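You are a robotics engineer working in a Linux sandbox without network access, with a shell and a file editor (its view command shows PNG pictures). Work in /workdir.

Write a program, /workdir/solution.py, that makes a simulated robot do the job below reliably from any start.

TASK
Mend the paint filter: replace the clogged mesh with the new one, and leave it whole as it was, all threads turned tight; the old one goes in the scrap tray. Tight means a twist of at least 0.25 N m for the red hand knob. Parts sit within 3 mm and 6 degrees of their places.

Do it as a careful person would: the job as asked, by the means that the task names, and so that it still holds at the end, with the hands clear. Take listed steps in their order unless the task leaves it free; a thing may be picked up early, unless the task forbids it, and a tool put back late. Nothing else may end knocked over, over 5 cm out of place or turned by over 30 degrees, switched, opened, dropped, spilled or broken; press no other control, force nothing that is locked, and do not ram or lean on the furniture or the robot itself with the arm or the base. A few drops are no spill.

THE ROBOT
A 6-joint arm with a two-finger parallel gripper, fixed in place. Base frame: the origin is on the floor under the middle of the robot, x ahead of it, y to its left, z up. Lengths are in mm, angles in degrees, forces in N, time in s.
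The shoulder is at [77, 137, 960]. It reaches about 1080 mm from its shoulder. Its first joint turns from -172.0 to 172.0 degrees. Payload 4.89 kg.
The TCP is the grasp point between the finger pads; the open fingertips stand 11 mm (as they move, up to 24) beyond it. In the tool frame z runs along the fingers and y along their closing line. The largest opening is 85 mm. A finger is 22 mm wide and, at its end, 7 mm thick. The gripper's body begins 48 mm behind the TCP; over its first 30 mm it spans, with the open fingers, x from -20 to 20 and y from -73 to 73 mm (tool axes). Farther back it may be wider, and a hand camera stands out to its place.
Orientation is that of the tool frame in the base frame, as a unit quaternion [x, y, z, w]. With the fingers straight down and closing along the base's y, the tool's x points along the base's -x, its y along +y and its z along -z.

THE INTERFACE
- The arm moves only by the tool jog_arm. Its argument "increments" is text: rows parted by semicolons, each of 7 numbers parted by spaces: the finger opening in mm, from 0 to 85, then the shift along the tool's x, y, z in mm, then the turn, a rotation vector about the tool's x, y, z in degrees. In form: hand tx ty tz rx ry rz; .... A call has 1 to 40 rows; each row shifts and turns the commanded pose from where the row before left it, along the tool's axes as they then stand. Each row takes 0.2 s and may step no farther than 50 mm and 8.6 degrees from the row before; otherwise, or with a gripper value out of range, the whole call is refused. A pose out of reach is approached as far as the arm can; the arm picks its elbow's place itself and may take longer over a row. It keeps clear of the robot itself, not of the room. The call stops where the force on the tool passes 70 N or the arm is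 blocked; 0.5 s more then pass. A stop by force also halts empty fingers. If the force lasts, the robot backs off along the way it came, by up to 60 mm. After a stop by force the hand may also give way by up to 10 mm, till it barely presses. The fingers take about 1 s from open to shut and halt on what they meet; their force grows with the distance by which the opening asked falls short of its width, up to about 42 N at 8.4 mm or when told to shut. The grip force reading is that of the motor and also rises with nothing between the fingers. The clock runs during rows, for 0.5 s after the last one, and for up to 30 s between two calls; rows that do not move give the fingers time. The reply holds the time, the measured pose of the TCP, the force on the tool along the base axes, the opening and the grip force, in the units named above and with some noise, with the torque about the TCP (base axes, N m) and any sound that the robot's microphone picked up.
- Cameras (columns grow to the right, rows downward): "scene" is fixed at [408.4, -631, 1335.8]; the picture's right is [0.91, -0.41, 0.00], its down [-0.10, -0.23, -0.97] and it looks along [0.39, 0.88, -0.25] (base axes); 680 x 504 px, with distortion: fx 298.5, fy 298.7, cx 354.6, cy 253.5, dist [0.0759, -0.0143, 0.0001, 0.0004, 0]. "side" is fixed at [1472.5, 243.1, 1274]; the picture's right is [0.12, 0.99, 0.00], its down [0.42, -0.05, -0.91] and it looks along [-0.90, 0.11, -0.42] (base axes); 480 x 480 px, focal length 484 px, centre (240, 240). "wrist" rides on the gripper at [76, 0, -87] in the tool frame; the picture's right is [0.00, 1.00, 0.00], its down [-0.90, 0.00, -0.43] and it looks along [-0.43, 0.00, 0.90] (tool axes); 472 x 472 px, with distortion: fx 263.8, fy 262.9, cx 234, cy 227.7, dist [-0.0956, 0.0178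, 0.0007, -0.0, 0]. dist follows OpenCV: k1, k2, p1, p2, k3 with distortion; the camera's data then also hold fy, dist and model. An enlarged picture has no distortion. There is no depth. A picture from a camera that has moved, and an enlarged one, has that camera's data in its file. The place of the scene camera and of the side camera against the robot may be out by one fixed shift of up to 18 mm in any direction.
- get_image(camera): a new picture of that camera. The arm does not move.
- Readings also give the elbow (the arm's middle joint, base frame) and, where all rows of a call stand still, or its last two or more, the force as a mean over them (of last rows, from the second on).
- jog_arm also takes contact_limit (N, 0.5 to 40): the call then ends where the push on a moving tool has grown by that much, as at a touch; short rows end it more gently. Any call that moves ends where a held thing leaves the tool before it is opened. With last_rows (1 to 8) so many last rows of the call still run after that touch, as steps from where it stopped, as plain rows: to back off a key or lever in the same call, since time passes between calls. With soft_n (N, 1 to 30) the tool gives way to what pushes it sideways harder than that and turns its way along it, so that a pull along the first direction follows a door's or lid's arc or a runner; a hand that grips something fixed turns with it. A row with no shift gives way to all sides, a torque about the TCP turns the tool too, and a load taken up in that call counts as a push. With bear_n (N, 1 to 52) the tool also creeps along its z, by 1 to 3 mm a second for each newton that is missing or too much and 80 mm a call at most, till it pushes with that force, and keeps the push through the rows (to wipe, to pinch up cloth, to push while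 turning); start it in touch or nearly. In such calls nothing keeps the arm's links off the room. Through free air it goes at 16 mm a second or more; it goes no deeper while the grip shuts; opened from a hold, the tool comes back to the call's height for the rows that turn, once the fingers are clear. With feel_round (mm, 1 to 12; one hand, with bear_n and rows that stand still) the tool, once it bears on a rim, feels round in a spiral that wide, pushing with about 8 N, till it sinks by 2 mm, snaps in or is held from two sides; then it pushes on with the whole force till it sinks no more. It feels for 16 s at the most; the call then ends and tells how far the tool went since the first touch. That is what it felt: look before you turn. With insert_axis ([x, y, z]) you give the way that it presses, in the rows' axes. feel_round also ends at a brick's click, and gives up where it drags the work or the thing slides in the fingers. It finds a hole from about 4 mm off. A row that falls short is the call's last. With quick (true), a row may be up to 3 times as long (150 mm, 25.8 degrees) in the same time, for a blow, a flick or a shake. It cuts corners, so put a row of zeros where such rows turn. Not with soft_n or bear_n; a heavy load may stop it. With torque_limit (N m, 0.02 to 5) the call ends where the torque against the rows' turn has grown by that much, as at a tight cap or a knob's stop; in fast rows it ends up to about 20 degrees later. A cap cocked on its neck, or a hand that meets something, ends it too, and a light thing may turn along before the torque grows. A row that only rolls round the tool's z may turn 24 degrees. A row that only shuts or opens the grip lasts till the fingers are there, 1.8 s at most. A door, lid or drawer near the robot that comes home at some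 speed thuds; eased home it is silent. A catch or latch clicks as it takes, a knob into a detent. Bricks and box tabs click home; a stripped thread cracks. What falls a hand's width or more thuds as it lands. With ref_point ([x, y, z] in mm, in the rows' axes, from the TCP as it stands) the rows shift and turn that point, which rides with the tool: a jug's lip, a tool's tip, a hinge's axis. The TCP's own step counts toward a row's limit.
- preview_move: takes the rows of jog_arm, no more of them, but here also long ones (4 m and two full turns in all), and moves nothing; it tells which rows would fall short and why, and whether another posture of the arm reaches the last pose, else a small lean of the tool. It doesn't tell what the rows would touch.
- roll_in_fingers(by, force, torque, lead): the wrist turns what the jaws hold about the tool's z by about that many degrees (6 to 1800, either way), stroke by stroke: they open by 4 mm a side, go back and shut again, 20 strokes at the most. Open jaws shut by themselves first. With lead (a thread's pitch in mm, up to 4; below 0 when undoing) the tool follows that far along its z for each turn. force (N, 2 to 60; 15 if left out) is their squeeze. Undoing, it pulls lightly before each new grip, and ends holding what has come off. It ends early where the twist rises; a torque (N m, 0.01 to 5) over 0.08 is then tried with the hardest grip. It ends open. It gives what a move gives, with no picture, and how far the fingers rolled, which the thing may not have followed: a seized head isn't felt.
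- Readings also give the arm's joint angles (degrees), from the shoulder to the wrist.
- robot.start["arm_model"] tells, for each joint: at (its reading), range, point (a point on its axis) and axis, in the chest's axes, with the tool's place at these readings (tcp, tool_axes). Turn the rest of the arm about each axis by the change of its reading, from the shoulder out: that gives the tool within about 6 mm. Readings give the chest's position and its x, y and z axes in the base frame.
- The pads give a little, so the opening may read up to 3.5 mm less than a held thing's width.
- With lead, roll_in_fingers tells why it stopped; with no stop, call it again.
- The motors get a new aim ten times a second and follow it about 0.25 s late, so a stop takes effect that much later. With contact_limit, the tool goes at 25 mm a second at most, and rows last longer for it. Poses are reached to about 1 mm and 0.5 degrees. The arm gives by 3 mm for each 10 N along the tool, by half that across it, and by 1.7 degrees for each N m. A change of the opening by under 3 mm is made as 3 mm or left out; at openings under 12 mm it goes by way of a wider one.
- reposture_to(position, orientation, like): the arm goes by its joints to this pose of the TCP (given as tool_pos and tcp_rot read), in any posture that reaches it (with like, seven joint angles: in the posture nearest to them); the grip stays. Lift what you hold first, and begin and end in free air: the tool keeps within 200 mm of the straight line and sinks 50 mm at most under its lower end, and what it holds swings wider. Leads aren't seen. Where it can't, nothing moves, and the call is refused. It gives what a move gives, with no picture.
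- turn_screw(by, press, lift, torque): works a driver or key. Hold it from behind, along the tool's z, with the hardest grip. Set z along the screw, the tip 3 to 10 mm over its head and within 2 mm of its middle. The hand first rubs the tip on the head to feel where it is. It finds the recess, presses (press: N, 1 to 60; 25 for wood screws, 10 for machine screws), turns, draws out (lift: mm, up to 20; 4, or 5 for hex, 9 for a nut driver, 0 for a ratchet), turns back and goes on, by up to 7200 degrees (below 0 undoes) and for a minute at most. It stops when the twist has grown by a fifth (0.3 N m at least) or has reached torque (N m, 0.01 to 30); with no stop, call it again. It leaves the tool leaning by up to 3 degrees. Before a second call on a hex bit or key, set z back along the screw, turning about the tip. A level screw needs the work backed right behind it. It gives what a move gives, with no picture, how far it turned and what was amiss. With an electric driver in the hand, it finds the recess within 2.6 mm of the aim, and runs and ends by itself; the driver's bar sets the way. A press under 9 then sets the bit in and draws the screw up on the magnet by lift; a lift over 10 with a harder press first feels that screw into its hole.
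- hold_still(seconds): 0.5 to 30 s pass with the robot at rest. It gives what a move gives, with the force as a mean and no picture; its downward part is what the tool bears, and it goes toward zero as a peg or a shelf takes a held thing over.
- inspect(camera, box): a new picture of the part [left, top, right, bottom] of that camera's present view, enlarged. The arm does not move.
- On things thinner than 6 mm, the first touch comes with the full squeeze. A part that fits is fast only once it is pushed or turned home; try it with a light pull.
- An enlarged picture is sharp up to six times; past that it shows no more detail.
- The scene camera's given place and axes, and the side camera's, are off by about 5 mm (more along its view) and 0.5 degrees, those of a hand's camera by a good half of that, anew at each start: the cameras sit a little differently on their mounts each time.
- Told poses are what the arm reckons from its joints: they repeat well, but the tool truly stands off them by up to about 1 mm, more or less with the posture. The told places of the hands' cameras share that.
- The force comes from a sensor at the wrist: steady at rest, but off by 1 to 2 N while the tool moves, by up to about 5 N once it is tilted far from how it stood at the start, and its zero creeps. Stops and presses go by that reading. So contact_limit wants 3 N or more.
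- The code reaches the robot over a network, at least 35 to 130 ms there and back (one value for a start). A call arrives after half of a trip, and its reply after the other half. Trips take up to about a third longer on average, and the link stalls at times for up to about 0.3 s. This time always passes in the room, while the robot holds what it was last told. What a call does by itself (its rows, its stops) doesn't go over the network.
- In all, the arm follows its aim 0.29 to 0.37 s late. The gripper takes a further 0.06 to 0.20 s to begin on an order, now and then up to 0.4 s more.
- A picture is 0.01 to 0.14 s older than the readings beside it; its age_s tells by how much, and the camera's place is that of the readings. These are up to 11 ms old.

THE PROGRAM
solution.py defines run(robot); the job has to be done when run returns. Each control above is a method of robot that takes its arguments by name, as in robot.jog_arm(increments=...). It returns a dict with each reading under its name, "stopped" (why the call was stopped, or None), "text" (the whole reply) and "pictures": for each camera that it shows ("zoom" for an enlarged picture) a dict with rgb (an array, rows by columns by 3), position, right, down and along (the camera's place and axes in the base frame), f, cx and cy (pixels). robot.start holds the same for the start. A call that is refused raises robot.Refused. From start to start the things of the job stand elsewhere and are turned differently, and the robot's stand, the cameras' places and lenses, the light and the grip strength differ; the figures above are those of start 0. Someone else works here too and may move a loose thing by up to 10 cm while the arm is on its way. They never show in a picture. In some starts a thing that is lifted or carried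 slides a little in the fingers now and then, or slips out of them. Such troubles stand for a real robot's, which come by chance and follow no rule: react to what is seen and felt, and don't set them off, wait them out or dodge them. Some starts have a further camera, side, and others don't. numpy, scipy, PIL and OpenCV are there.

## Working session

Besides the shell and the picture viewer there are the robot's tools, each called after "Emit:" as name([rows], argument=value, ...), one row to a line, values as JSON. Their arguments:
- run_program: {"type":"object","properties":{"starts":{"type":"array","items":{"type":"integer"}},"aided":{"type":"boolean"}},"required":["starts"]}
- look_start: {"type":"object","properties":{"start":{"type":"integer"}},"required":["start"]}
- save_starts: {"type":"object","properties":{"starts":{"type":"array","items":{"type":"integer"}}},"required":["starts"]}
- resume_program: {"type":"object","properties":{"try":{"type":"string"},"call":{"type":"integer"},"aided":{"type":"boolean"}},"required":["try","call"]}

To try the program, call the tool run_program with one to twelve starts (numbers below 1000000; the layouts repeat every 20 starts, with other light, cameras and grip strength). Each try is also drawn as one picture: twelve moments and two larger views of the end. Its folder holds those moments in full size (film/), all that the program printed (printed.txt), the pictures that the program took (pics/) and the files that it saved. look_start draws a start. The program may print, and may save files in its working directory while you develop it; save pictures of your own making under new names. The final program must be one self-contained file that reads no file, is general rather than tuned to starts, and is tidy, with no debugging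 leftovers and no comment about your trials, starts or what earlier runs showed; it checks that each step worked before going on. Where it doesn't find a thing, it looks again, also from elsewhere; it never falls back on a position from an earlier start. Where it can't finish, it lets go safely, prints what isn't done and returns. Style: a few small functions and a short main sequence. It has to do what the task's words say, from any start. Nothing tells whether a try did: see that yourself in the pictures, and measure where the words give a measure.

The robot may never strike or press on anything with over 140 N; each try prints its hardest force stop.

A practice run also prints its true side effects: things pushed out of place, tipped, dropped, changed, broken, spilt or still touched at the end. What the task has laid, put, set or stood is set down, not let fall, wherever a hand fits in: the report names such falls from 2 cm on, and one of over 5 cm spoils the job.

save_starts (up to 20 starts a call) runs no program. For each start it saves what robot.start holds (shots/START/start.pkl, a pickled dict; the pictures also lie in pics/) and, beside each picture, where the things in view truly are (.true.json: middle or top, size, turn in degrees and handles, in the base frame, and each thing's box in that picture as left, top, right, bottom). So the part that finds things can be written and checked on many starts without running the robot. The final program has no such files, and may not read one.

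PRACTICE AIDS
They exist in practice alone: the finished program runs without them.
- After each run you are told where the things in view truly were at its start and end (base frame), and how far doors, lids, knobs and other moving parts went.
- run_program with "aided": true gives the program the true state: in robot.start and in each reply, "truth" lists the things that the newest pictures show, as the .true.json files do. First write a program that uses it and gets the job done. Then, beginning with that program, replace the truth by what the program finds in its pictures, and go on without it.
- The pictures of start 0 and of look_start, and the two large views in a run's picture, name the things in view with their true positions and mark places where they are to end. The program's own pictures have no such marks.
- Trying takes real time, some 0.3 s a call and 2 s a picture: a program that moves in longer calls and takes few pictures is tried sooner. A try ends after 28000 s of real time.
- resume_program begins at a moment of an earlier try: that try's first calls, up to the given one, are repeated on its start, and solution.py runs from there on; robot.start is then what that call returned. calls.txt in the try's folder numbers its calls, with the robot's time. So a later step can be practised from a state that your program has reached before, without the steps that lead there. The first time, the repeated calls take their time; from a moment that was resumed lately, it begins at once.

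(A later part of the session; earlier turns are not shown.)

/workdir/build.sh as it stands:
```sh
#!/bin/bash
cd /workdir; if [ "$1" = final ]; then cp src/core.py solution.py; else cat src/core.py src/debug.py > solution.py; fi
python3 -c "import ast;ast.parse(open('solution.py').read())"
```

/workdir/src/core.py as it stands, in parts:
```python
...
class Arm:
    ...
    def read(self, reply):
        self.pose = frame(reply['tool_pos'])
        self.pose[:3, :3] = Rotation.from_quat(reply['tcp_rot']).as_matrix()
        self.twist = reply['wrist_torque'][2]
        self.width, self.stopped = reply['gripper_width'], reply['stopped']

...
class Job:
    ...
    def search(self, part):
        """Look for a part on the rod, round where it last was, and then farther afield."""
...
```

```bash
cd /workdir && sed -n 860,1300p src/core.py
```

```text
        handy_roll = arm.roll(arm.aim) if self.held else 0
        for tool, merit in options:
            leeway = min(arm.spare_reach(nudged(tool, 45 * UP)),
                         clearance(arm.underside(tool)).min() - 15)
            if leeway > 0 and abs(arm.roll(tool)) < FULL_ROLL:
                gaps = clearance(apply(tool, shape))
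                merit += min(gaps.min(), 30) - 3 * np.sum(gaps == 0) - .3 * np.sum(gaps < 8)
                merit += min(leeway, 12) - .05 * abs(arm.roll(tool) - handy_roll)
                rated.append((merit, tool, gaps))
            if len(rated) > 500:
                break
        if not rated:
            raise Impasse(f'the place for the {part.name} is out of reach')
        return max(rated, key=first)[1:]

    # -------- picking up

    def grasp(self, part, pose, yaw=0, pitch=0):
        """Tool pose that pinches the part, the fingertips staying above its foot and the table."""
        def lifted(tool, floor):
            return nudged(tool, max(0, floor + 2 - apply(tool, tips)[..., 2].min()) * UP)
        tips = grid((-11, 11), (-part.opening / 2 - 7, part.opening / 2 + 7), [FINGERTIP])
        pinch = pointing_down(-part.pinch * UP, yaw) @ frame(turn=(0, pitch, 0))
        tool = lifted(pinch @ frame(-PINCH_POINT * UP), -part.height)
        return lifted(pose @ tool, self.bench.table)

    def ways_to_take(self, part):
        """Tool poses for a part, each with its merit.

        A fallen part is best taken aslant, so that a quarter turn of the hand rights it.
        """
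        arm, bench, pose = self.arm, self.bench, self.bench.poses[part]
        if bench.has_toppled(part):
            ways = []
            for pitch, lean in product(tilt_of(pose) - np.array([90 - ASLANT, 20, 0]),
                                       [0] if part.period else [0, -15, 15]):
                tool = self.grasp(part, pose, bearing_of(pose[2]) + lean, pitch)
                roll = np.clip(arm.roll(tool), 1 - FULL_ROLL, FULL_ROLL - 1)
                merit = 30 * (pitch < ASLANT + 8) - .1 * pitch - 2 * abs(lean)
                ways.append((arm.rolled(tool, roll), merit))
            return ways
        merits = ({0: 0} if bench.on_rod(part) else {ASLANT: 35, 0: 0} if bench.is_upturned(part)
                  else {pitch: -.4 * abs(pitch) for pitch in range(-36, 37, 12)})
        return [(self.grasp(part, pose, yaw, pitch), merit)
                for pitch, merit in merits.items() for yaw in np.arange(0, 360, part.period or 15)]

    def plan_grasp(self, part):
        def was_balked(tool):
            return any(apart(tool, other) < 25 and (abs(inv(tool) @ other).diagonal() > .95).all()
                       for other in self.balked)
        ways = [(tool, merit - 30 * was_balked(tool)) for tool, merit in self.ways_to_take(part)]
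        return self.roomiest(part, ways, rod=not self.bench.on_rod(part))

    def sight(self, part):
        """Measure a part where the hand is; tells how it has moved from where it was thought."""
        before = self.bench.poses[part]
        pose = self.camera.examine(part, before)
        if pose is None:
            raise Mishap(f'the {part.name} is not where it was')
        self.bench.note(part, pose)
        return pose @ inv(before)

    def reach_for(self, part):
        """Bring the open fingers round a part, checking on the way that it is still there."""
        arm, bench = self.arm, self.bench
        tool, gaps = self.plan_grasp(part)
        if gaps.min() < 15 and not bench.on_rod(part):
            self.survey(bench.poses[part][:3, 3])
            tool, gaps = self.plan_grasp(part)
        if np.sum(gaps == 0) > 12:
            raise Impasse(f'the hand has no room at the {part.name}')
        self.balked.append(tool)
        arm.set_fingers(part.opening)
        self.travel(nudged(tool, (part.pinch + 25) * UP))
        tool = self.sight(part) @ tool
        self.check(arm.move(nudged(tool, (part.pinch + 15) * UP), 5, contact_limit=5))
        if not arm.move(tool, 5, contact_limit=5):
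            self.check(arm.pose[2, 3] < tool[2, 3] + 4)
            arm.rise(2)
        if apart(self.sight(part) @ tool, tool) > 3:
            raise Mishap(f'the {part.name} moved away from the fingers')
        self.balked.pop()

    def close_on(self, part):
        self.arm.set_fingers(part.width - 12)
        if not part.width - 4 < self.arm.width < 2 * part.radius + 4:
            raise Mishap(f'the fingers did not close on the {part.name}')

    def measure_hold(self):
        """See how the part sits in the fingers; tells how far it has slid."""
        self.check()
        part, before = self.held, self.arm.pose @ self.in_hand
        view = self.camera.zoom(part, before)
        for sunk in (0, 14):
            pose = measure(view, part, nudged(before, -sunk * UP))
            if pose is not None:
                self.in_hand = inv(self.arm.pose) @ pose
                return before[2, 3] - pose[2, 3]
        raise Mishap(f'the {part.name} cannot be made out in the fingers')

    def pick(self, part):
        arm, bench = self.arm, self.bench
        self.reach_for(part)
        if part is KNOB and bench.on_rod(part):
            self.unscrew()
        else:
            self.close_on(part)
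        self.held, self.in_hand = part, inv(arm.pose) @ bench.poses[part]
        foot = bench.poses[part][2, 3] - part.height - bench.table
        self.check(arm.rise(ROD_TIP + 12 - foot if bench.on_rod(part) else 25, 5, contact_limit=25))
        if self.measure_hold() > 7:
            raise Mishap(f'the {part.name} has slid down in the fingers')

    # -------- putting down

    def release(self):
        part = self.held
        self.bench.poses[part] = self.arm.pose @ self.in_hand
        self.held = None
        self.arm.set_fingers(part.opening)

    def carry_to(self, target, above):
        """Bring the held part over a target; gives the tool pose that would put it there."""
        self.travel(nudged(target, above * UP) @ inv(self.in_hand))
        self.measure_hold()
        return target @ inv(self.in_hand)

    def best_place(self, places, hold, rod=True):
        """Of (pose, merit) places for the held part, the best for a hand that has this hold."""
        options = [(place @ inv(hold), merit) for place, merit in places]
        return self.roomiest(self.held, options, rod)[0] @ hold

    def set_down(self, target):
        """Put the held part down by touch."""
        arm, tool = self.arm, self.carry_to(target, 25)
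        if arm.move(nudged(tool, 5 * UP), 4, contact_limit=4):
            arm.rise(-13, 1, contact_limit=3)
        self.check()
        if not arm.stopped or arm.pose[2, 3] > tool[2, 3] + 8:
            raise Mishap(f'the {self.held.name} found no footing where it should')
        self.release()

    def hold_pitch(self):
        return 180 - tilt_of(self.in_hand)

    def lay_down(self):
        """Put a fallen part where it can be taken aslant, on its side if the hold allows that."""
        part, bench = self.held, self.bench
        pose, yaw = bench.poses[part], bearing_of(self.in_hand[1]) - 90
        rest, flip = frame((KNOB_HEAD - part.height) * UP), frame()
        if self.hold_pitch() > ASLANT / 2:
            rest = (frame((part.radius - part.height) * UP, (0, -90, 0))
                    @ frame(part.height / 2 * UP, -yaw * UP))
            flip = frame(-KNOB_HEAD * UP, (180, 0, 0)) if bench.is_upturned(part) else frame()
        places = [(spot @ rest, merit) for spot, merit in bench.free_spots(part)]
        self.set_down(self.best_place(places, inv(self.grasp(part, pose, yaw, ASLANT)) @ pose))
        bench.poses[part] = bench.poses[part] @ flip

    def park(self):
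        """Stand the held part on the table, or lay it there if that is all the hold allows."""
        if self.bench.is_upturned(self.held) or self.hold_pitch() > ASLANT + 12:
            self.lay_down()
        else:
            self.set_down(self.best_place(self.bench.free_spots(self.held), self.in_hand))

    def take_off(self, part):
        self.pick(part)
        self.park()

    def scrap(self, part):
        self.pick(part)
        self.locate(TRAY)
        floor = nudged(self.bench.poses[TRAY], (TRAY_FLOOR + part.height - TRAY.height) * UP)
        places = [(self.arm.leaned(frame(apply(floor, spot), yaw * UP), lean),
                   -.1 * norm(spot) - 2 * lean)
                  for spot in grid((-25, 0, 25), (-15, 0, 15), [0]).reshape(-1, 3)
                  for yaw in range(0, 360, 30) for lean in (0, 7, 14, 21)]
        self.set_down(self.best_place(places, self.in_hand))

    def slide_down(self, tool):
        """Lower the held part along the rod, pressing on lightly; tells if it got to its seat."""
        arm = self.arm
        for _ in range(8):
            before = arm.pose[2, 3]
            arm.rise(tool[2, 3] - 3 - arm.aim[2, 3], 3, contact_limit=6)
            self.check()
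            if arm.pose[2, 3] < tool[2, 3] + 1.5:
                return True
            if arm.pose[2, 3] > before - .5:
                break
        return False

    def fit(self, part):
        """Thread a part over the rod; if it catches, draw it off and aim a little aside."""
        arm, bench = self.arm, self.bench
        self.pick(part)
        seat = nudged(bench.seat(part), THREAD_TRAVEL * (part is KNOB) * UP)
        drop = bench.table + ROD_TIP + part.height - seat[2, 3]
        places = [(nudged(seat, turn=yaw * UP), 0) for yaw in np.arange(0, 360, part.period or 15)]
        target = self.best_place(places, self.in_hand, rod=False)
        for aside in [0 * UP] * 2 + [1.2 * unit(bearing) for bearing in (0, 180, 90, 270)]:
            tool = nudged(self.carry_to(target, drop + 15), aside)
            self.check(arm.move(nudged(tool, (drop + 3) * UP), 4, contact_limit=6))
            self.check(arm.move(nudged(arm.aim, (tool - arm.pose)[:3, 3] * (1, 1, 0))))
            if self.slide_down(tool):
                return self.release()
            self.check(arm.rise(tool[2, 3] + drop + 15 - arm.aim[2, 3], 5, contact_limit=25))
        raise Mishap(f'the {part.name} does not go over the rod')

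    def is_threaded(self):
        """Tells whether the rod reaches into the held part."""
        foot = self.arm.pose @ self.in_hand @ frame(-self.held.height * UP)
        return apart(foot, self.bench.rod) < 6 and foot[2, 3] < self.bench.table + ROD_TIP + 2

    def let_go(self):
        """Stand what is held on the table, or else lower it where it is, and draw the hand back."""
        arm = self.arm
        if self.held and arm.holds() and not self.is_threaded():
            with suppress(Mishap, Impasse):
                self.park()
        if self.held and arm.holds():
            arm.rise(self.bench.table - arm.aim[2, 3], 3, contact_limit=4)
        if self.held:
            self.release()
        elif arm.holds():
            arm.set_fingers(min(arm.width + 18, 85))
        arm.move(arm.eased(nudged(arm.aim, 45 * UP)), 10)

    # -------- the knob

    def regrip_knob(self, sense):
        """Swing the open hand back against a sense of turn and take the knob by its flats.

        Gives the turn that the wrist has left in that sense.
        """
        arm, bench = self.arm, self.bench
        arm.set_fingers(KNOB.opening)
        self.sight(KNOB)
        seen = bench.poses[KNOB]
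        knob = frame(np.r_[bench.rod[:2, 3], seen[2, 3]], yaw_of(seen) * UP)
        tools = [self.grasp(KNOB, knob, yaw) for yaw in range(0, 360, KNOB.period)]
        tool = min((t for t in tools if abs(arm.roll(t)) < FULL_ROLL),
                   key=lambda t: sense * arm.roll(t))
        arm.spin(arm.roll(tool) - arm.roll(arm.aim))
        self.check(arm.move(tool, 5))
        self.close_on(KNOB)
        return FULL_ROLL - sense * arm.roll(tool)

    def turn_knob(self, angle, step, **limits):
        arm, before = self.arm, self.arm.pose
        went_through = arm.spin(angle, step, THREAD_PITCH, **limits)
        self.bench.poses[KNOB] = arm.pose @ inv(before) @ self.bench.poses[KNOB]
        return went_through

    def unscrew(self):
        """Undo the knob stroke by stroke, until it follows a light pull."""
        arm = self.arm
        for _ in range(16):
            stroke = self.regrip_knob(-1)
            self.turn_knob(-12, 2)
            self.check(self.turn_knob(12 - stroke, 23))
            if self.over_seat(KNOB) > THREAD_TRAVEL - 1.5:
                before = arm.pose[2, 3]
                arm.rise(5, 2)
                free = arm.pose[2, 3] > before + 1.5
                arm.rise(-5, 2)
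                if free:
                    return
        raise Impasse('the knob does not come off')

    def run_down(self):
        """Screw the knob down until it begins to clamp the stack."""
        for _ in range(16):
            stroke = self.regrip_knob(1)
            gap = self.over_seat(KNOB)
            if not self.turn_knob(stroke, 23 if gap > 2.2 else 8, torque_limit=.12, bear_n=3):
                if gap < 2.2:
                    return
        raise Mishap('the knob does not run down its thread')

    def tighten(self, knob):
        """Run the knob down and turn it on in small steps until it stands the twist."""
        arm, twists = self.arm, [0] * 4
        if not self.bench.on_rod(knob):
            self.persist(knob, self.fit, self.is_seated)
        self.reach_for(knob)
        self.run_down()
        while self.twist_held < TIGHT:
            if len(twists) > 60:
                raise Mishap('the knob does not get tight')
            if arm.roll(arm.aim) > FULL_ROLL:
                self.regrip_knob(1)
            self.turn_knob(1.9, 1)
            twists.append(arm.twist)
            self.twist_held = np.mean(twists[-4:])

    # -------- checking each step

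    def over_seat(self, part):
        return self.bench.poses[part][2, 3] - self.bench.seat(part)[2, 3]

    def is_parked(self, part):
        return self.bench.stands(part) and not self.bench.on_rod(part)

    def is_scrapped(self, part):
        self.locate(TRAY)
        place = apply(inv(self.bench.poses[TRAY]) @ self.bench.poses[part], -part.height / 2 * UP)
        return (abs(place[:2]) < np.subtract(TRAY.half, 10)).all()

    def is_seated(self, part):
        return (self.bench.on_rod(part)
                and abs(self.over_seat(part) - THREAD_TRAVEL * (part is KNOB)) < 2.5)

    def is_tight(self, knob):
        return self.twist_held >= TIGHT and abs(self.over_seat(knob)) < 2

    def persist(self, part, action, succeeded):
        """Work on a part and look at it, until it is as it should be.

        A mishap may have knocked the other parts about, so then they get a look too.
        """
        for _ in range(TRIES):
            others = []
            try:
                (action if self.bench.stands(part) else self.take_off)(part)
            except Mishap as mishap:
                print(f'Looking again: {mishap}.')
                others = [other for other in (KNOB, COLLAR, HOUSING, RING, NEW_MESH)
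                          if other is not part and not self.bench.on_rod(other)]
            self.let_go()
            for sought in [part] + others:
                self.locate(sought)
            if succeeded(part):
                return
        raise Impasse(f'the {part.name} does not get to its place')


def run(robot):
    job = Job(robot)
    steps = [(f'take off the {part.name}', part, job.take_off, job.is_parked)
             for part in (KNOB, COLLAR, HOUSING, RING)]
    steps += [('scrap the clogged mesh', OLD_MESH, job.scrap, job.is_scrapped)]
    steps += [(f'fit the {part.name}', part, job.fit, job.is_seated)
              for part in (NEW_MESH, RING, HOUSING, COLLAR, KNOB)]
    steps += [('tighten the knob', KNOB, job.tighten, job.is_tight)]
    try:
        job.prepare()
        while steps:
            job.persist(*steps[0][1:])
            print('Done:', steps.pop(0)[0])
    except (Mishap, Impasse, robot.Refused) as trouble:
        print(f'Stopped, as {trouble}. Not done:', '; '.join(step[0] for step in steps))
    job.let_go()
```

```bash
cd /workdir && (python3 -m pyflakes src/core.py 2>&1 | head; python3 - <<'E'
import ast,re
src=open('src/core.py').read()
t=ast.parse(src)
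names=set()
for n in ast.walk(t):
    if isinstance(n,(ast.FunctionDef,ast.ClassDef)): names.add(n.name)
    if isinstance(n,(ast.Import,ast.ImportFrom)):
        for a in n.names: names.add((a.asname or a.name).split('.')[0])
for n in t.body:
    if isinstance(n,ast.Assign):
        for x in ast.walk(n.targets[0]):
            if isinstance(x,ast.Name): names.add(x.id)
for n in sorted(names):
    if len(re.findall(r'\b'+n+r'\b',src))<2: print('unused',n)
print(max(map(len,src.splitlines())))
print([l for l in src.splitlines() if re.search(r'truth|trial|open\(|debug|batch',l)])
E
); ./build.sh final; cmp solution.py src/core.py && echo same; cp src/core.py src/core_026.py
```

```text
python3.13: No module named pyflakes
100
[]
same
```

Emit:
run_program(starts=[66,67,68,69,70,71,74,77,78,82,72,73])

```text
start 66: the program ran to its end; ended at 880 s after 456 calls; force stops 0; side effects: none; picture: runs/026_start66/film.png
truly, at the start (base frame, mm): new mesh middle [374.0, 420.0, 760.0], turned -30.0 degrees; filter housing middle [510.0, 525.0, 804.0], turned 0.0 degrees; brass seal collar middle [510.0, 525.0, 847.0], turned 0.0 degrees; red hand knob middle [510.0, 525.0, 865.0], turned 0.0 degrees; scrap tray top [688.0, 534.0, 739.0], turned 16.0 degrees; steel upright middle [160.0, 460.0, 827.0], turned 0.0 degrees; steel upright middle [160.0, 550.0, 827.0], turned 0.0 degrees; steel upright middle [250.0, 460.0, 827.0], turned 0.0 degrees; steel upright middle [250.0, 550.0, 827.0], turned 0.0 degrees; upright socket box middle [155.0, 388.0, 790.0], turned 0.0 degrees; rock wool slab middle [205.0, 660.0, 826.0], turned 0.0 degrees; short top track middle [-90.0, 397.0, 748.0], turned 0.0 degrees
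truly, at the end (base frame, mm): new mesh middle [510.0, 525.0, 792.0], turned -30.0 degrees; filter housing middle [510.0, 525.0, 804.0], turned 108.0 degrees; brass seal collar middle [510.0, 526.0, 847.0], turned -15.0 degrees; red hand knob middle [510.0, 525.0, 865.0], turned -152.0 degrees; clogged mesh middle [688.0, 534.0, 764.0], turned 30.0 degrees; scrap tray top [688.0, 534.0, 739.0], turned 16.0 degrees; scrap tray middle [688.0, 534.0, 750.0], turned 16.0 degrees; steel upright middle [250.0, 550.0, 827.0], turned 0.0 degrees; steel upright middle [250.0, 460.0, 827.0], turned 0.0 degrees; rock wool slab middle [205.0, 660.0, 826.0], turned 0.0 degrees; leaflet middle [584.0, 870.0, 868.0], turned 19.0 degrees; steel upright middle [160.0, 550.0, 827.0], turned 0.0 degrees; black leakage switch middle [828.0, 480.0, 772.0], turned 0.0 degrees; steel upright middle [160.0, 460.0, 827.0], turned 0.0 degrees; white blanking piece middle [815.0, 620.0, 746.0], turned 0.0 degrees; upright socket box middle [155.0, 388.0, 790.0], turned 0.0 degrees
Done: take off the red knob
Done: take off the brass collar
Done: take off the housing
Done: take off the pressure ring
Done: scrap the clogged mesh
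Done: fit the new mesh
Looking again: the pressure ring slipped out of the fingers.
Done: fit the pressure ring
Done: fit the housing
Done: fit the brass collar
Done: fit the red knob
Done: tighten the knob

start 67: the program ran to its end; ended at 866 s after 449 calls; force stops 0; side effects: none; picture: runs/026_start67/film.png
truly, at the start (base frame, mm): new mesh middle [674.0, 231.0, 760.0], turned 75.0 degrees; filter housing middle [660.0, 375.0, 804.0], turned 0.0 degrees; brass seal collar middle [660.0, 375.0, 847.0], turned 0.0 degrees; red hand knob middle [660.0, 375.0, 865.0], turned 0.0 degrees; scrap tray top [841.0, 302.0, 739.0], turned -21.0 degrees; steel upright middle [400.0, 310.0, 827.0], turned 0.0 degrees; steel upright middle [310.0, 310.0, 827.0], turned 0.0 degrees; upright socket box middle [305.0, 238.0, 790.0], turned 0.0 degrees; steel upright middle [400.0, 400.0, 827.0], turned 0.0 degrees
truly, at the end (base frame, mm): new mesh middle [660.0, 375.0, 792.0], turned 91.0 degrees; filter housing middle [660.0, 374.0, 804.0], turned -20.0 degrees; brass seal collar middle [660.0, 375.0, 847.0], turned 14.0 degrees; red hand knob middle [660.0, 375.0, 865.0], turned -151.0 degrees; clogged mesh middle [840.0, 302.0, 764.0], turned 0.0 degrees; scrap tray top [841.0, 302.0, 739.0], turned -21.0 degrees; steel upright middle [400.0, 400.0, 827.0], turned 0.0 degrees; scrap tray middle [841.0, 302.0, 750.0], turned -21.0 degrees; steel upright middle [400.0, 310.0, 827.0], turned 0.0 degrees; rock wool slab middle [355.0, 510.0, 826.0], turned 0.0 degrees; leaflet middle [663.0, 734.0, 868.0], turned 3.0 degrees; black leakage switch middle [978.0, 330.0, 772.0], turned 0.0 degrees; steel upright middle [310.0, 400.0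, 827.0], turned 0.0 degrees; steel upright middle [310.0, 310.0, 827.0], turned 0.0 degrees; white blanking piece middle [965.0, 470.0, 746.0], turned 0.0 degrees; upright socket box middle [305.0, 238.0, 790.0], turned 0.0 degrees
Done: take off the red knob
Done: take off the brass collar
Done: take off the housing
Done: take off the pressure ring
Done: scrap the clogged mesh
Done: fit the new mesh
Done: fit the pressure ring
Done: fit the housing
Looking again: the brass collar slipped out of the fingers.
Done: fit the brass collar
Done: fit the red knob
Done: tighten the knob

start 68: the program ran to its end; ended at 848 s after 443 calls; force stops 0; side effects: none; picture: runs/026_start68/film.png
truly, at the start (base frame, mm): new mesh middle [486.0, 536.0, 760.0], turned 88.0 degrees; filter housing middle [510.0, 475.0, 804.0], turned 0.0 degrees; brass seal collar middle [510.0, 475.0, 847.0], turned 0.0 degrees; red hand knob middle [510.0, 475.0, 865.0], turned 0.0 degrees; scrap tray top [661.0, 392.0, 739.0], turned 21.0 degrees; scrap tray middle [661.0, 392.0, 750.0], turned 21.0 degrees
truly, at the end (base frame, mm): new mesh middle [511.0, 475.0, 792.0], turned 88.0 degrees; filter housing middle [510.0, 475.0, 804.0], turned -15.0 degrees; brass seal collar middle [511.0, 475.0, 847.0], turned -30.0 degrees; red hand knob middle [510.0, 475.0, 865.0], turned -154.0 degrees; clogged mesh middle [661.0, 391.0, 764.0], turned -90.0 degrees; scrap tray top [661.0, 392.0, 739.0], turned 21.0 degrees; scrap tray middle [661.0, 392.0, 750.0], turned 21.0 degrees; steel upright middle [250.0, 500.0, 827.0], turned 0.0 degrees; steel upright middle [250.0, 410.0, 827.0], turned 0.0 degrees; rock wool slab middle [205.0, 610.0, 826.0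], turned 0.0 degrees; leaflet middle [610.0, 822.0, 868.0], turned 11.0 degrees; steel upright middle [160.0, 500.0, 827.0], turned 0.0 degrees; black leakage switch middle [828.0, 430.0, 772.0], turned 0.0 degrees; steel upright middle [160.0, 410.0, 827.0], turned 0.0 degrees; white blanking piece middle [815.0, 570.0, 746.0], turned 0.0 degrees; upright socket box middle [155.0, 338.0, 790.0], turned 0.0 degrees
Done: take off the red knob
Done: take off the brass collar
Done: take off the housing
Done: take off the pressure ring
Done: scrap the clogged mesh
Looking again: the new mesh slipped out of the fingers.
Done: fit the new mesh
Done: fit the pressure ring
Done: fit the housing
Done: fit the brass collar
Done: fit the red knob
Done: tighten the knob

start 69: the program ran to its end; ended at 810 s after 416 calls; force stops 0; side effects: none; picture: runs/026_start69/film.png
truly, at the start (base frame, mm): new mesh middle [606.0, 455.0, 760.0], turned -38.0 degrees; filter housing middle [610.0, 375.0, 804.0], turned 0.0 degrees; brass seal collar middle [610.0, 375.0, 847.0], turned 0.0 degrees; red hand knob middle [610.0, 375.0, 865.0], turned 0.0 degrees; scrap tray top [802.0, 322.0, 739.0], turned 8.0 degrees
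truly, at the end (base frame, mm): new mesh middle [610.0, 375.0, 792.0], turned -38.0 degrees; filter housing middle [610.0, 375.0, 804.0], turned 30.0 degrees; brass seal collar middle [611.0, 375.0, 847.0], turned 15.0 degrees; red hand knob middle [610.0, 375.0, 865.0], turned -155.0 degrees; clogged mesh middle [800.0, 338.0, 764.0], turned -60.0 degrees; scrap tray top [802.0, 322.0, 739.0], turned 8.0 degrees; steel upright middle [350.0, 400.0, 827.0], turned 0.0 degrees; scrap tray middle [802.0, 322.0, 750.0], turned 8.0 degrees; steel upright middle [350.0, 310.0, 827.0], turned 0.0 degrees; leaflet middle [650.0, 699.0, 868.0], turned 19.0 degrees; rock wool slab middle [305.0, 510.0, 826.0], turned 0.0 degrees; black leakage switch middle [928.0, 330.0, 772.0], turned 0.0 degrees; steel upright middle [260.0, 400.0, 827.0], turned 0.0 degrees; steel upright middle [260.0, 310.0, 827.0], turned 0.0 degrees; white blanking piece middle [915.0, 470.0, 746.0], turned 0.0 degrees; upright socket box middle [255.0, 238.0, 790.0], turned 0.0 degrees
Done: take off the red knob
Done: take off the brass collar
Done: take off the housing
Done: take off the pressure ring
Done: scrap the clogged mesh
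Done: fit the new mesh
Done: fit the pressure ring
Done: fit the housing
Done: fit the brass collar
Done: fit the red knob
Done: tighten the knob

start 70: the program ran to its end; ended at 811 s after 418 calls; force stops 0; side effects: none; picture: runs/026_start70/film.png
truly, at the start (base frame, mm): new mesh middle [657.0, 338.0, 760.0], turned 9.0 degrees; filter housing middle [660.0, 475.0, 804.0], turned 0.0 degrees; brass seal collar middle [660.0, 475.0, 847.0], turned 0.0 degrees; red hand knob middle [660.0, 475.0, 865.0], turned 0.0 degrees; scrap tray top [731.0, 587.0, 739.0], turned 6.0 degrees
truly, at the end (base frame, mm): new mesh middle [660.0, 476.0, 792.0], turned 24.0 degrees; filter housing middle [660.0, 475.0, 804.0], turned 15.0 degrees; brass seal collar middle [661.0, 475.0, 847.0], turned 17.0 degrees; red hand knob middle [660.0, 475.0, 865.0], turned -153.0 degrees; clogged mesh middle [735.0, 589.0, 764.0], turned 60.0 degrees; scrap tray top [731.0, 587.0, 739.0], turned 6.0 degrees; scrap tray middle [731.0, 587.0, 750.0], turned 6.0 degrees; steel upright middle [400.0, 500.0, 827.0], turned 0.0 degrees; steel upright middle [400.0, 410.0, 827.0], turned 0.0 degrees; rock wool slab middle [355.0, 610.0, 826.0], turned 0.0 degrees; leaflet middle [685.0, 827.0, 868.0], turned 2.0 degrees; steel upright middle [310.0, 500.0, 827.0], turned 0.0 degrees; black leakage switch middle [978.0, 430.0, 772.0], turned 0.0 degrees; steel upright middle [310.0, 410.0, 827.0], turned 0.0 degrees; white blanking piece middle [965.0, 570.0, 746.0], turned 0.0 degrees; upright socket box middle [305.0, 338.0, 790.0], turned 0.0 degrees
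Done: take off the red knob
Looking again: the brass collar slipped out of the fingers.
Done: take off the brass collar
Done: take off the housing
Done: take off the pressure ring
Done: scrap the clogged mesh
Done: fit the new mesh
Done: fit the pressure ring
Done: fit the housing
Done: fit the brass collar
Done: fit the red knob
Done: tighten the knob

start 71: the program ran to its end; ended at 763 s after 400 calls; force stops 0; side effects: none; picture: runs/026_start71/film.png
truly, at the start (base frame, mm): new mesh middle [454.0, 470.0, 760.0], turned -98.0 degrees; filter housing middle [560.0, 475.0, 804.0], turned 0.0 degrees; brass seal collar middle [560.0, 475.0, 847.0], turned 0.0 degrees; red hand knob middle [560.0, 475.0, 865.0], turned 0.0 degrees; scrap tray top [742.0, 482.0, 739.0], turned 8.0 degrees; steel upright middle [210.0, 500.0, 827.0], turned 0.0 degrees; steel upright middle [210.0, 410.0, 827.0], turned 0.0 degrees; rock wool slab middle [255.0, 610.0, 826.0], turned 0.0 degrees; steel upright middle [300.0, 500.0, 827.0], turned 0.0 degrees; leaflet middle [-45.0, 789.0, 868.0], turned 0.0 degrees; steel upright middle [300.0, 410.0, 827.0], turned 0.0 degrees; upright socket box middle [205.0, 338.0, 790.0], turned 0.0 degrees; short top track middle [-40.0, 347.0, 748.0], turned 0.0 degrees
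truly, at the end (base frame, mm): new mesh middle [560.0, 474.0, 792.0], turned -99.0 degrees; filter housing middle [560.0, 475.0, 804.0], turned 45.0 degrees; brass seal collar middle [560.0, 475.0, 847.0], turned -16.0 degrees; red hand knob middle [560.0, 475.0, 865.0], turned 142.0 degrees; clogged mesh middle [742.0, 481.0, 764.0], turned -59.0 degrees; scrap tray top [742.0, 482.0, 739.0], turned 8.0 degrees; leaflet middle [612.0, 714.0, 868.0], turned 7.0 degrees; scrap tray middle [742.0, 482.0, 750.0], turned 8.0 degrees; steel upright middle [300.0, 500.0, 827.0], turned 0.0 degrees; steel upright middle [300.0, 410.0, 827.0], turned 0.0 degrees; rock wool slab middle [255.0, 610.0, 826.0], turned 0.0 degrees; black leakage switch middle [878.0, 430.0, 772.0], turned 0.0 degrees; steel upright middle [210.0, 500.0, 827.0], turned 0.0 degrees; steel upright middle [210.0, 410.0, 827.0], turned 0.0 degrees; white blanking piece middle [865.0, 570.0, 746.0], turned 0.0 degrees; upright socket box middle [205.0, 338.0, 790.0], turned 0.0 degrees
Done: take off the red knob
Done: take off the brass collar
Done: take off the housing
Done: take off the pressure ring
Done: scrap the clogged mesh
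Done: fit the new mesh
Done: fit the pressure ring
Done: fit the housing
Done: fit the brass collar
Done: fit the red knob
Done: tighten the knob

start 74: the program ran to its end; ended at 860 s after 415 calls; force stops 0; side effects: none; picture: runs/026_start74/film.png
truly, at the start (base frame, mm): new mesh middle [391.0, 420.0, 760.0], turned 169.0 degrees; filter housing middle [560.0, 525.0, 804.0], turned 0.0 degrees; brass seal collar middle [560.0, 525.0, 847.0], turned 0.0 degrees; red hand knob middle [560.0, 525.0, 865.0], turned 0.0 degrees; scrap tray top [764.0, 480.0, 739.0], turned 22.0 degrees; steel upright middle [210.0, 460.0, 827.0], turned 0.0 degrees; steel upright middle [210.0, 550.0, 827.0], turned 0.0 degrees; upright socket box middle [205.0, 388.0, 790.0], turned 0.0 degrees; steel upright middle [300.0, 460.0, 827.0], turned 0.0 degrees; short top track middle [-40.0, 397.0, 748.0], turned 0.0 degrees; steel upright middle [300.0, 550.0, 827.0], turned 0.0 degrees; rock wool slab middle [255.0, 660.0, 826.0], turned 0.0 degrees
truly, at the end (base frame, mm): new mesh middle [560.0, 525.0, 792.0], turned 168.0 degrees; filter housing middle [560.0, 525.0, 804.0], turned 30.0 degrees; brass seal collar middle [560.0, 525.0, 847.0], turned 60.0 degrees; red hand knob middle [560.0, 525.0, 865.0], turned -157.0 degrees; clogged mesh middle [742.0, 470.0, 764.0], turned 0.0 degrees; scrap tray top [764.0, 480.0, 739.0], turned 22.0 degrees; leaflet middle [546.0, 794.0, 868.0], turned 12.0 degrees; steel upright middle [300.0, 550.0, 827.0], turned 0.0 degrees; steel upright middle [300.0, 460.0, 827.0], turned 0.0 degrees; scrap tray middle [764.0, 480.0, 750.0], turned 22.0 degrees; rock wool slab middle [255.0, 660.0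, 826.0], turned 0.0 degrees; steel upright middle [210.0, 550.0, 827.0], turned 0.0 degrees; black leakage switch middle [878.0, 480.0, 772.0], turned 0.0 degrees; steel upright middle [210.0, 460.0, 827.0], turned 0.0 degrees; white blanking piece middle [865.0, 620.0, 746.0], turned 0.0 degrees; upright socket box middle [205.0, 388.0, 790.0], turned 0.0 degrees
Done: take off the red knob
Done: take off the brass collar
Done: take off the housing
Done: take off the pressure ring
Done: scrap the clogged mesh
Done: fit the new mesh
Done: fit the pressure ring
Done: fit the housing
Done: fit the brass collar
Done: fit the red knob
Done: tighten the knob

start 77: the program ran to its end; ended at 834 s after 419 calls; force stops 0; side effects: none; picture: runs/026_start77/film.png
truly, at the start (base frame, mm): new mesh middle [405.0, 376.0, 760.0], turned -12.0 degrees; filter housing middle [610.0, 425.0, 804.0], turned 0.0 degrees; brass seal collar middle [610.0, 425.0, 847.0], turned 0.0 degrees; red hand knob middle [610.0, 425.0, 865.0], turned 0.0 degrees; scrap tray top [772.0, 522.0, 739.0], turned -9.0 degrees
truly, at the end (base frame, mm): new mesh middle [610.0, 424.0, 792.0], turned -13.0 degrees; filter housing middle [609.0, 425.0, 804.0], turned 0.0 degrees; brass seal collar middle [610.0, 425.0, 847.0], turned -15.0 degrees; red hand knob middle [610.0, 425.0, 865.0], turned -155.0 degrees; clogged mesh middle [771.0, 522.0, 764.0], turned 30.0 degrees; scrap tray top [772.0, 522.0, 739.0], turned -9.0 degrees; scrap tray middle [772.0, 522.0, 750.0], turned -9.0 degrees; steel upright middle [350.0, 450.0, 827.0], turned 0.0 degrees; steel upright middle [350.0, 360.0, 827.0], turned 0.0 degrees; rock wool slab middle [305.0, 560.0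, 826.0], turned 0.0 degrees; black leakage switch middle [928.0, 380.0, 772.0], turned 0.0 degrees; steel upright middle [260.0, 450.0, 827.0], turned 0.0 degrees; white blanking piece middle [915.0, 520.0, 746.0], turned 0.0 degrees; steel upright middle [260.0, 360.0, 827.0], turned 0.0 degrees; leaflet middle [685.0, 807.0, 868.0], turned -16.0 degrees; upright socket box middle [255.0, 288.0, 790.0], turned 0.0 degrees
Done: take off the red knob
Done: take off the brass collar
Done: take off the housing
Done: take off the pressure ring
Done: scrap the clogged mesh
Done: fit the new mesh
Done: fit the pressure ring
Done: fit the housing
Done: fit the brass collar
Done: fit the red knob
Done: tighten the knob

start 78: the program ran to its end; ended at 876 s after 417 calls; force stops 0; side effects: none; picture: runs/026_start78/film.png
truly, at the start (base frame, mm): new mesh middle [624.0, 651.0, 760.0], turned -22.0 degrees; filter housing middle [710.0, 525.0, 804.0], turned 0.0 degrees; brass seal collar middle [710.0, 525.0, 847.0], turned 0.0 degrees; red hand knob middle [710.0, 525.0, 865.0], turned 0.0 degrees; scrap tray top [919.0, 491.0, 739.0], turned 7.0 degrees; steel upright middle [450.0, 460.0, 827.0], turned 0.0 degrees; steel upright middle [360.0, 460.0, 827.0], turned 0.0 degrees; steel upright middle [450.0, 550.0, 827.0], turned 0.0 degrees; upright socket box middle [355.0, 388.0, 790.0], turned 0.0 degrees; steel upright middle [360.0, 550.0, 827.0], turned 0.0 degrees; rock wool slab middle [405.0, 660.0, 826.0], turned 0.0 degrees
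truly, at the end (base frame, mm): new mesh middle [710.0, 525.0, 792.0], turned -36.0 degrees; filter housing middle [710.0, 524.0, 804.0], turned 30.0 degrees; brass seal collar middle [710.0, 525.0, 847.0], turned 45.0 degrees; red hand knob middle [710.0, 525.0, 865.0], turned -156.0 degrees; clogged mesh middle [913.0, 498.0, 764.0], turned -25.0 degrees; scrap tray top [919.0, 491.0, 739.0], turned 7.0 degrees; steel upright middle [450.0, 550.0, 827.0], turned 0.0 degrees; steel upright middle [450.0, 460.0, 827.0], turned 0.0 degrees; scrap tray middle [919.0, 491.0, 750.0], turned 7.0 degrees; leaflet middle [783.0, 843.0, 868.0], turned 0.0 degrees; rock wool slab middle [405.0, 660.0, 826.0], turned 0.0 degrees; steel upright middle [360.0, 550.0, 827.0], turned 0.0 degrees; black leakage switch middle [1028.0, 480.0, 772.0], turned 0.0 degrees; steel upright middle [360.0, 460.0, 827.0], turned 0.0 degrees; white blanking piece middle [1015.0, 620.0, 746.0], turned 0.0 degrees; upright socket box middle [355.0, 388.0, 790.0], turned 0.0 degrees
Done: take off the red knob
Done: take off the brass collar
Done: take off the housing
Done: take off the pressure ring
Done: scrap the clogged mesh
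Done: fit the new mesh
Done: fit the pressure ring
Done: fit the housing
Done: fit the brass collar
Done: fit the red knob
Done: tighten the knob

start 82: the program ran to its end; ended at 913 s after 438 calls; force stops 0; side effects: none; picture: runs/026_start82/film.png
truly, at the start (base frame, mm): new mesh middle [585.0, 461.0, 760.0], turned 89.0 degrees; filter housing middle [710.0, 475.0, 804.0], turned 0.0 degrees; brass seal collar middle [710.0, 475.0, 847.0], turned 0.0 degrees; red hand knob middle [710.0, 475.0, 865.0], turned 0.0 degrees; scrap tray top [820.0, 616.0, 739.0], turned -3.0 degrees; steel upright middle [360.0, 500.0, 827.0], turned 0.0 degrees; steel upright middle [360.0, 410.0, 827.0], turned 0.0 degrees; steel upright middle [450.0, 500.0, 827.0], turned 0.0 degrees; steel upright middle [450.0, 410.0, 827.0], turned 0.0 degrees; rock wool slab middle [405.0, 610.0, 826.0], turned 0.0 degrees; upright socket box middle [355.0, 338.0, 790.0], turned 0.0 degrees; short top track middle [110.0, 347.0, 748.0], turned 0.0 degrees
truly, at the end (base frame, mm): new mesh middle [710.0, 475.0, 792.0], turned 89.0 degrees; filter housing middle [711.0, 475.0, 804.0], turned 135.0 degrees; brass seal collar middle [710.0, 475.0, 847.0], turned -90.0 degrees; red hand knob middle [710.0, 475.0, 865.0], turned -152.0 degrees; clogged mesh middle [834.0, 610.0, 764.0], turned 57.0 degrees; scrap tray top [820.0, 616.0, 739.0], turned -3.0 degrees; scrap tray middle [820.0, 616.0, 750.0], turned -3.0 degrees; steel upright middle [450.0, 500.0, 827.0], turned 0.0 degrees; steel upright middle [450.0, 410.0, 827.0], turned 0.0 degrees; leaflet middle [769.0, 803.0, 868.0], turned -1.0 degrees; rock wool slab middle [405.0, 610.0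, 826.0], turned 0.0 degrees; black leakage switch middle [1028.0, 430.0, 772.0], turned 0.0 degrees; steel upright middle [360.0, 500.0, 827.0], turned 0.0 degrees; steel upright middle [360.0, 410.0, 827.0], turned 0.0 degrees; white blanking piece middle [1015.0, 570.0, 746.0], turned 0.0 degrees; upright socket box middle [355.0, 338.0, 790.0], turned 0.0 degrees
Done: take off the red knob
Looking again: the brass collar slipped out of the fingers.
Done: take off the brass collar
Done: take off the housing
Done: take off the pressure ring
Done: scrap the clogged mesh
Done: fit the new mesh
Done: fit the pressure ring
Done: fit the housing
Done: fit the brass collar
Done: fit the red knob
Done: tighten the knob

start 72: the program ran to its end; ended at 793 s after 397 calls; force stops 0; side effects: none; picture: runs/026_start72/film.png
truly, at the start (base frame, mm): new mesh middle [505.0, 315.0, 760.0], turned 140.0 degrees; filter housing middle [510.0, 375.0, 804.0], turned 0.0 degrees; brass seal collar middle [510.0, 375.0, 847.0], turned 0.0 degrees; red hand knob middle [510.0, 375.0, 865.0], turned 0.0 degrees; scrap tray top [654.0, 445.0, 739.0], turned 32.0 degrees; steel upright middle [250.0, 400.0, 827.0], turned 0.0 degrees; rock wool slab middle [205.0, 510.0, 826.0], turned 0.0 degrees; steel upright middle [160.0, 400.0, 827.0], turned 0.0 degrees; steel upright middle [250.0, 310.0, 827.0], turned 0.0 degrees; steel upright middle [160.0, 310.0, 827.0], turned 0.0 degrees; upright socket box middle [155.0, 238.0, 790.0], turned 0.0 degrees; leaflet middle [508.0, 748.0, 868.0], turned 18.0 degrees
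truly, at the end (base frame, mm): new mesh middle [510.0, 375.0, 792.0], turned 139.0 degrees; filter housing middle [510.0, 375.0, 804.0], turned 15.0 degrees; brass seal collar middle [510.0, 374.0, 847.0], turned -15.0 degrees; red hand knob middle [510.0, 375.0, 865.0], turned -151.0 degrees; clogged mesh middle [654.0, 445.0, 764.0], turned 60.0 degrees; scrap tray top [654.0, 445.0, 739.0], turned 32.0 degrees; scrap tray middle [654.0, 445.0, 750.0], turned 32.0 degrees; steel upright middle [250.0, 400.0, 827.0], turned 0.0 degrees; steel upright middle [250.0, 310.0, 827.0], turned 0.0 degrees; rock wool slab middle [205.0, 510.0, 826.0], turned 0.0 degrees; steel upright middle [160.0, 400.0, 827.0], turned 0.0 degrees; black leakage switch middle [828.0, 330.0, 772.0], turned 0.0 degrees; leaflet middle [508.0, 748.0, 868.0], turned 18.0 degrees; steel upright middle [160.0, 310.0, 827.0], turned 0.0 degrees; white blanking piece middle [815.0, 470.0, 746.0], turned 0.0 degrees; upright socket box middle [155.0, 238.0, 790.0], turned 0.0 degrees
Done: take off the red knob
Done: take off the brass collar
Done: take off the housing
Done: take off the pressure ring
Done: scrap the clogged mesh
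Done: fit the new mesh
Done: fit the pressure ring
Done: fit the housing
Done: fit the brass collar
Done: fit the red knob
Done: tighten the knob

start 73: the program ran to its end; ended at 811 s after 415 calls; force stops 0; side effects: none; picture: runs/026_start73/film.png
truly, at the start (base frame, mm): new mesh middle [698.0, 378.0, 760.0], turned 86.0 degrees; filter housing middle [660.0, 475.0, 804.0], turned 0.0 degrees; brass seal collar middle [660.0, 475.0, 847.0], turned 0.0 degrees; red hand knob middle [660.0, 475.0, 865.0], turned 0.0 degrees; scrap tray top [845.0, 438.0, 739.0], turned -22.0 degrees; steel upright middle [310.0, 410.0, 827.0], turned 0.0 degrees; steel upright middle [310.0, 500.0, 827.0], turned 0.0 degrees; steel upright middle [400.0, 410.0, 827.0], turned 0.0 degrees; steel upright middle [400.0, 500.0, 827.0], turned 0.0 degrees; upright socket box middle [305.0, 338.0, 790.0], turned 0.0 degrees; rock wool slab middle [355.0, 610.0, 826.0], turned 0.0 degrees; short top track middle [60.0, 347.0, 748.0], turned 0.0 degrees
truly, at the end (base frame, mm): new mesh middle [660.0, 475.0, 792.0], turned 102.0 degrees; filter housing middle [660.0, 475.0, 804.0], turned 15.0 degrees; brass seal collar middle [660.0, 475.0, 847.0], turned -1.0 degrees; red hand knob middle [660.0, 475.0, 865.0], turned -157.0 degrees; clogged mesh middle [823.0, 447.0, 764.0], turned -50.0 degrees; scrap tray top [845.0, 438.0, 739.0], turned -22.0 degrees; scrap tray middle [845.0, 438.0, 750.0], turned -22.0 degrees; steel upright middle [400.0, 500.0, 827.0], turned 0.0 degrees; steel upright middle [400.0, 410.0, 827.0], turned 0.0 degrees; leaflet middle [636.0, 778.0, 868.0], turned 18.0 degrees; rock wool slab middle [355.0, 610.0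, 826.0], turned 0.0 degrees; black leakage switch middle [978.0, 430.0, 772.0], turned 0.0 degrees; steel upright middle [310.0, 500.0, 827.0], turned 0.0 degrees; steel upright middle [310.0, 410.0, 827.0], turned 0.0 degrees; white blanking piece middle [965.0, 570.0, 746.0], turned 0.0 degrees; upright socket box middle [305.0, 338.0, 790.0], turned 0.0 degrees
Done: take off the red knob
Done: take off the brass collar
Done: take off the housing
Done: take off the pressure ring
Done: scrap the clogged mesh
Done: fit the new mesh
Done: fit the pressure ring
Done: fit the housing
Done: fit the brass collar
Done: fit the red knob
Done: tighten the knob
```

View /workdir/runs/026_start66/film.png

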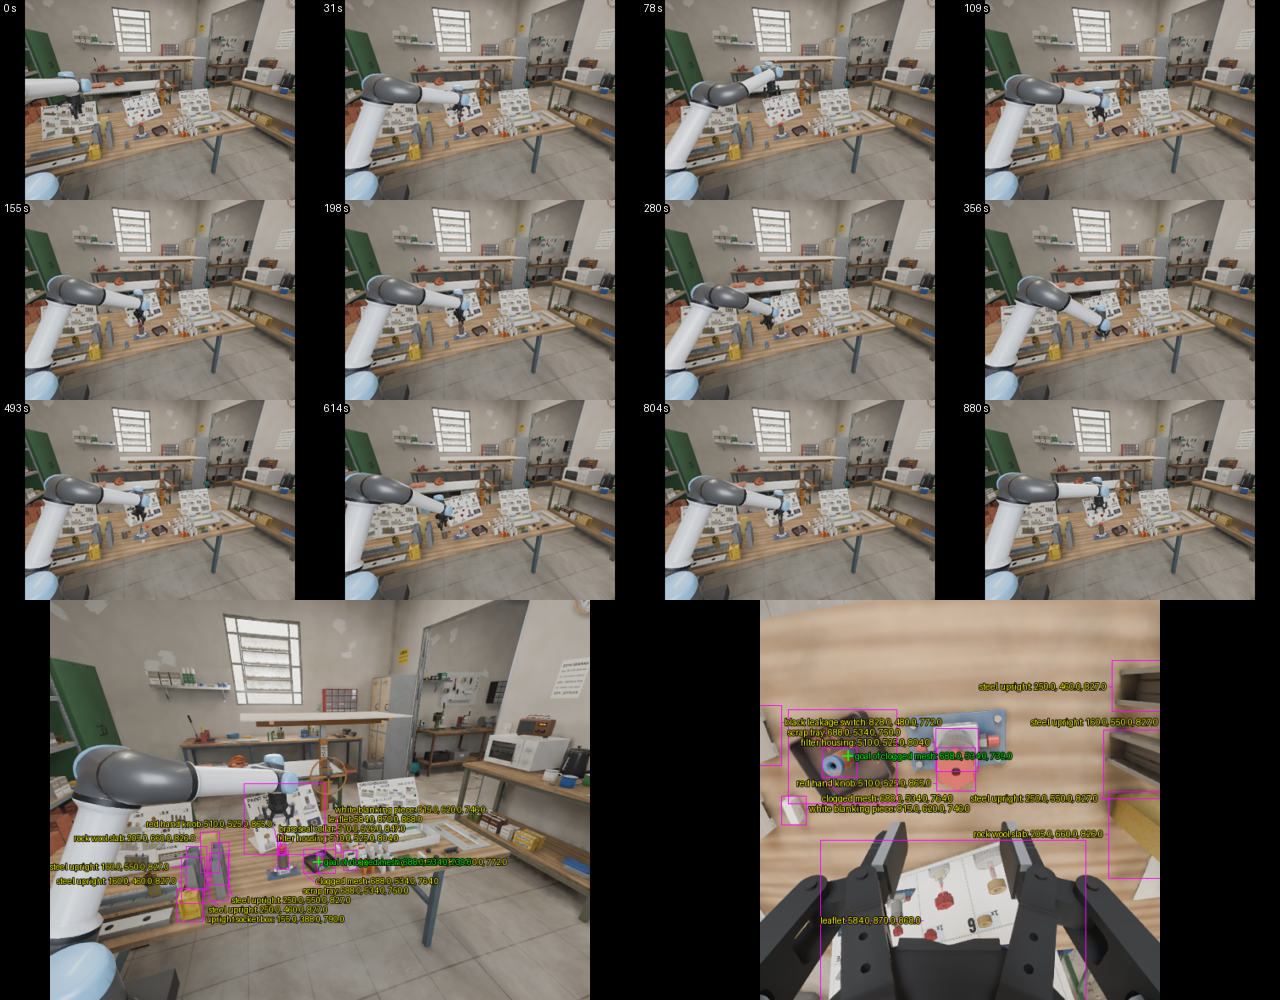

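```bash
cd /workdir && ls runs/026_start66 && tail -22 runs/026_start66/calls.txt | cut -c1-260
```

```text
calls.txt
film
film.png
pics
printed.txt
solution.py
435 848.5 s jog_arm
436 849.9 s jog_arm
437 851.4 s jog_arm
438 852.9 s jog_arm
439 854.4 s jog_arm
440 855.8 s jog_arm
441 857.3 s jog_arm
442 858.8 s jog_arm
443 860.2 s jog_arm
444 861.7 s jog_arm
445 863.2 s jog_arm
446 864.6 s jog_arm
447 866.1 s jog_arm
448 867.6 s jog_arm
449 869.1 s jog_arm
450 870.6 s jog_arm
451 872.0 s jog_arm
452 873.3 s jog_arm
453 875.4 s jog_arm
454 877.5 s jog_arm
455 877.5 s inspect
456 880.0 s jog_arm
```

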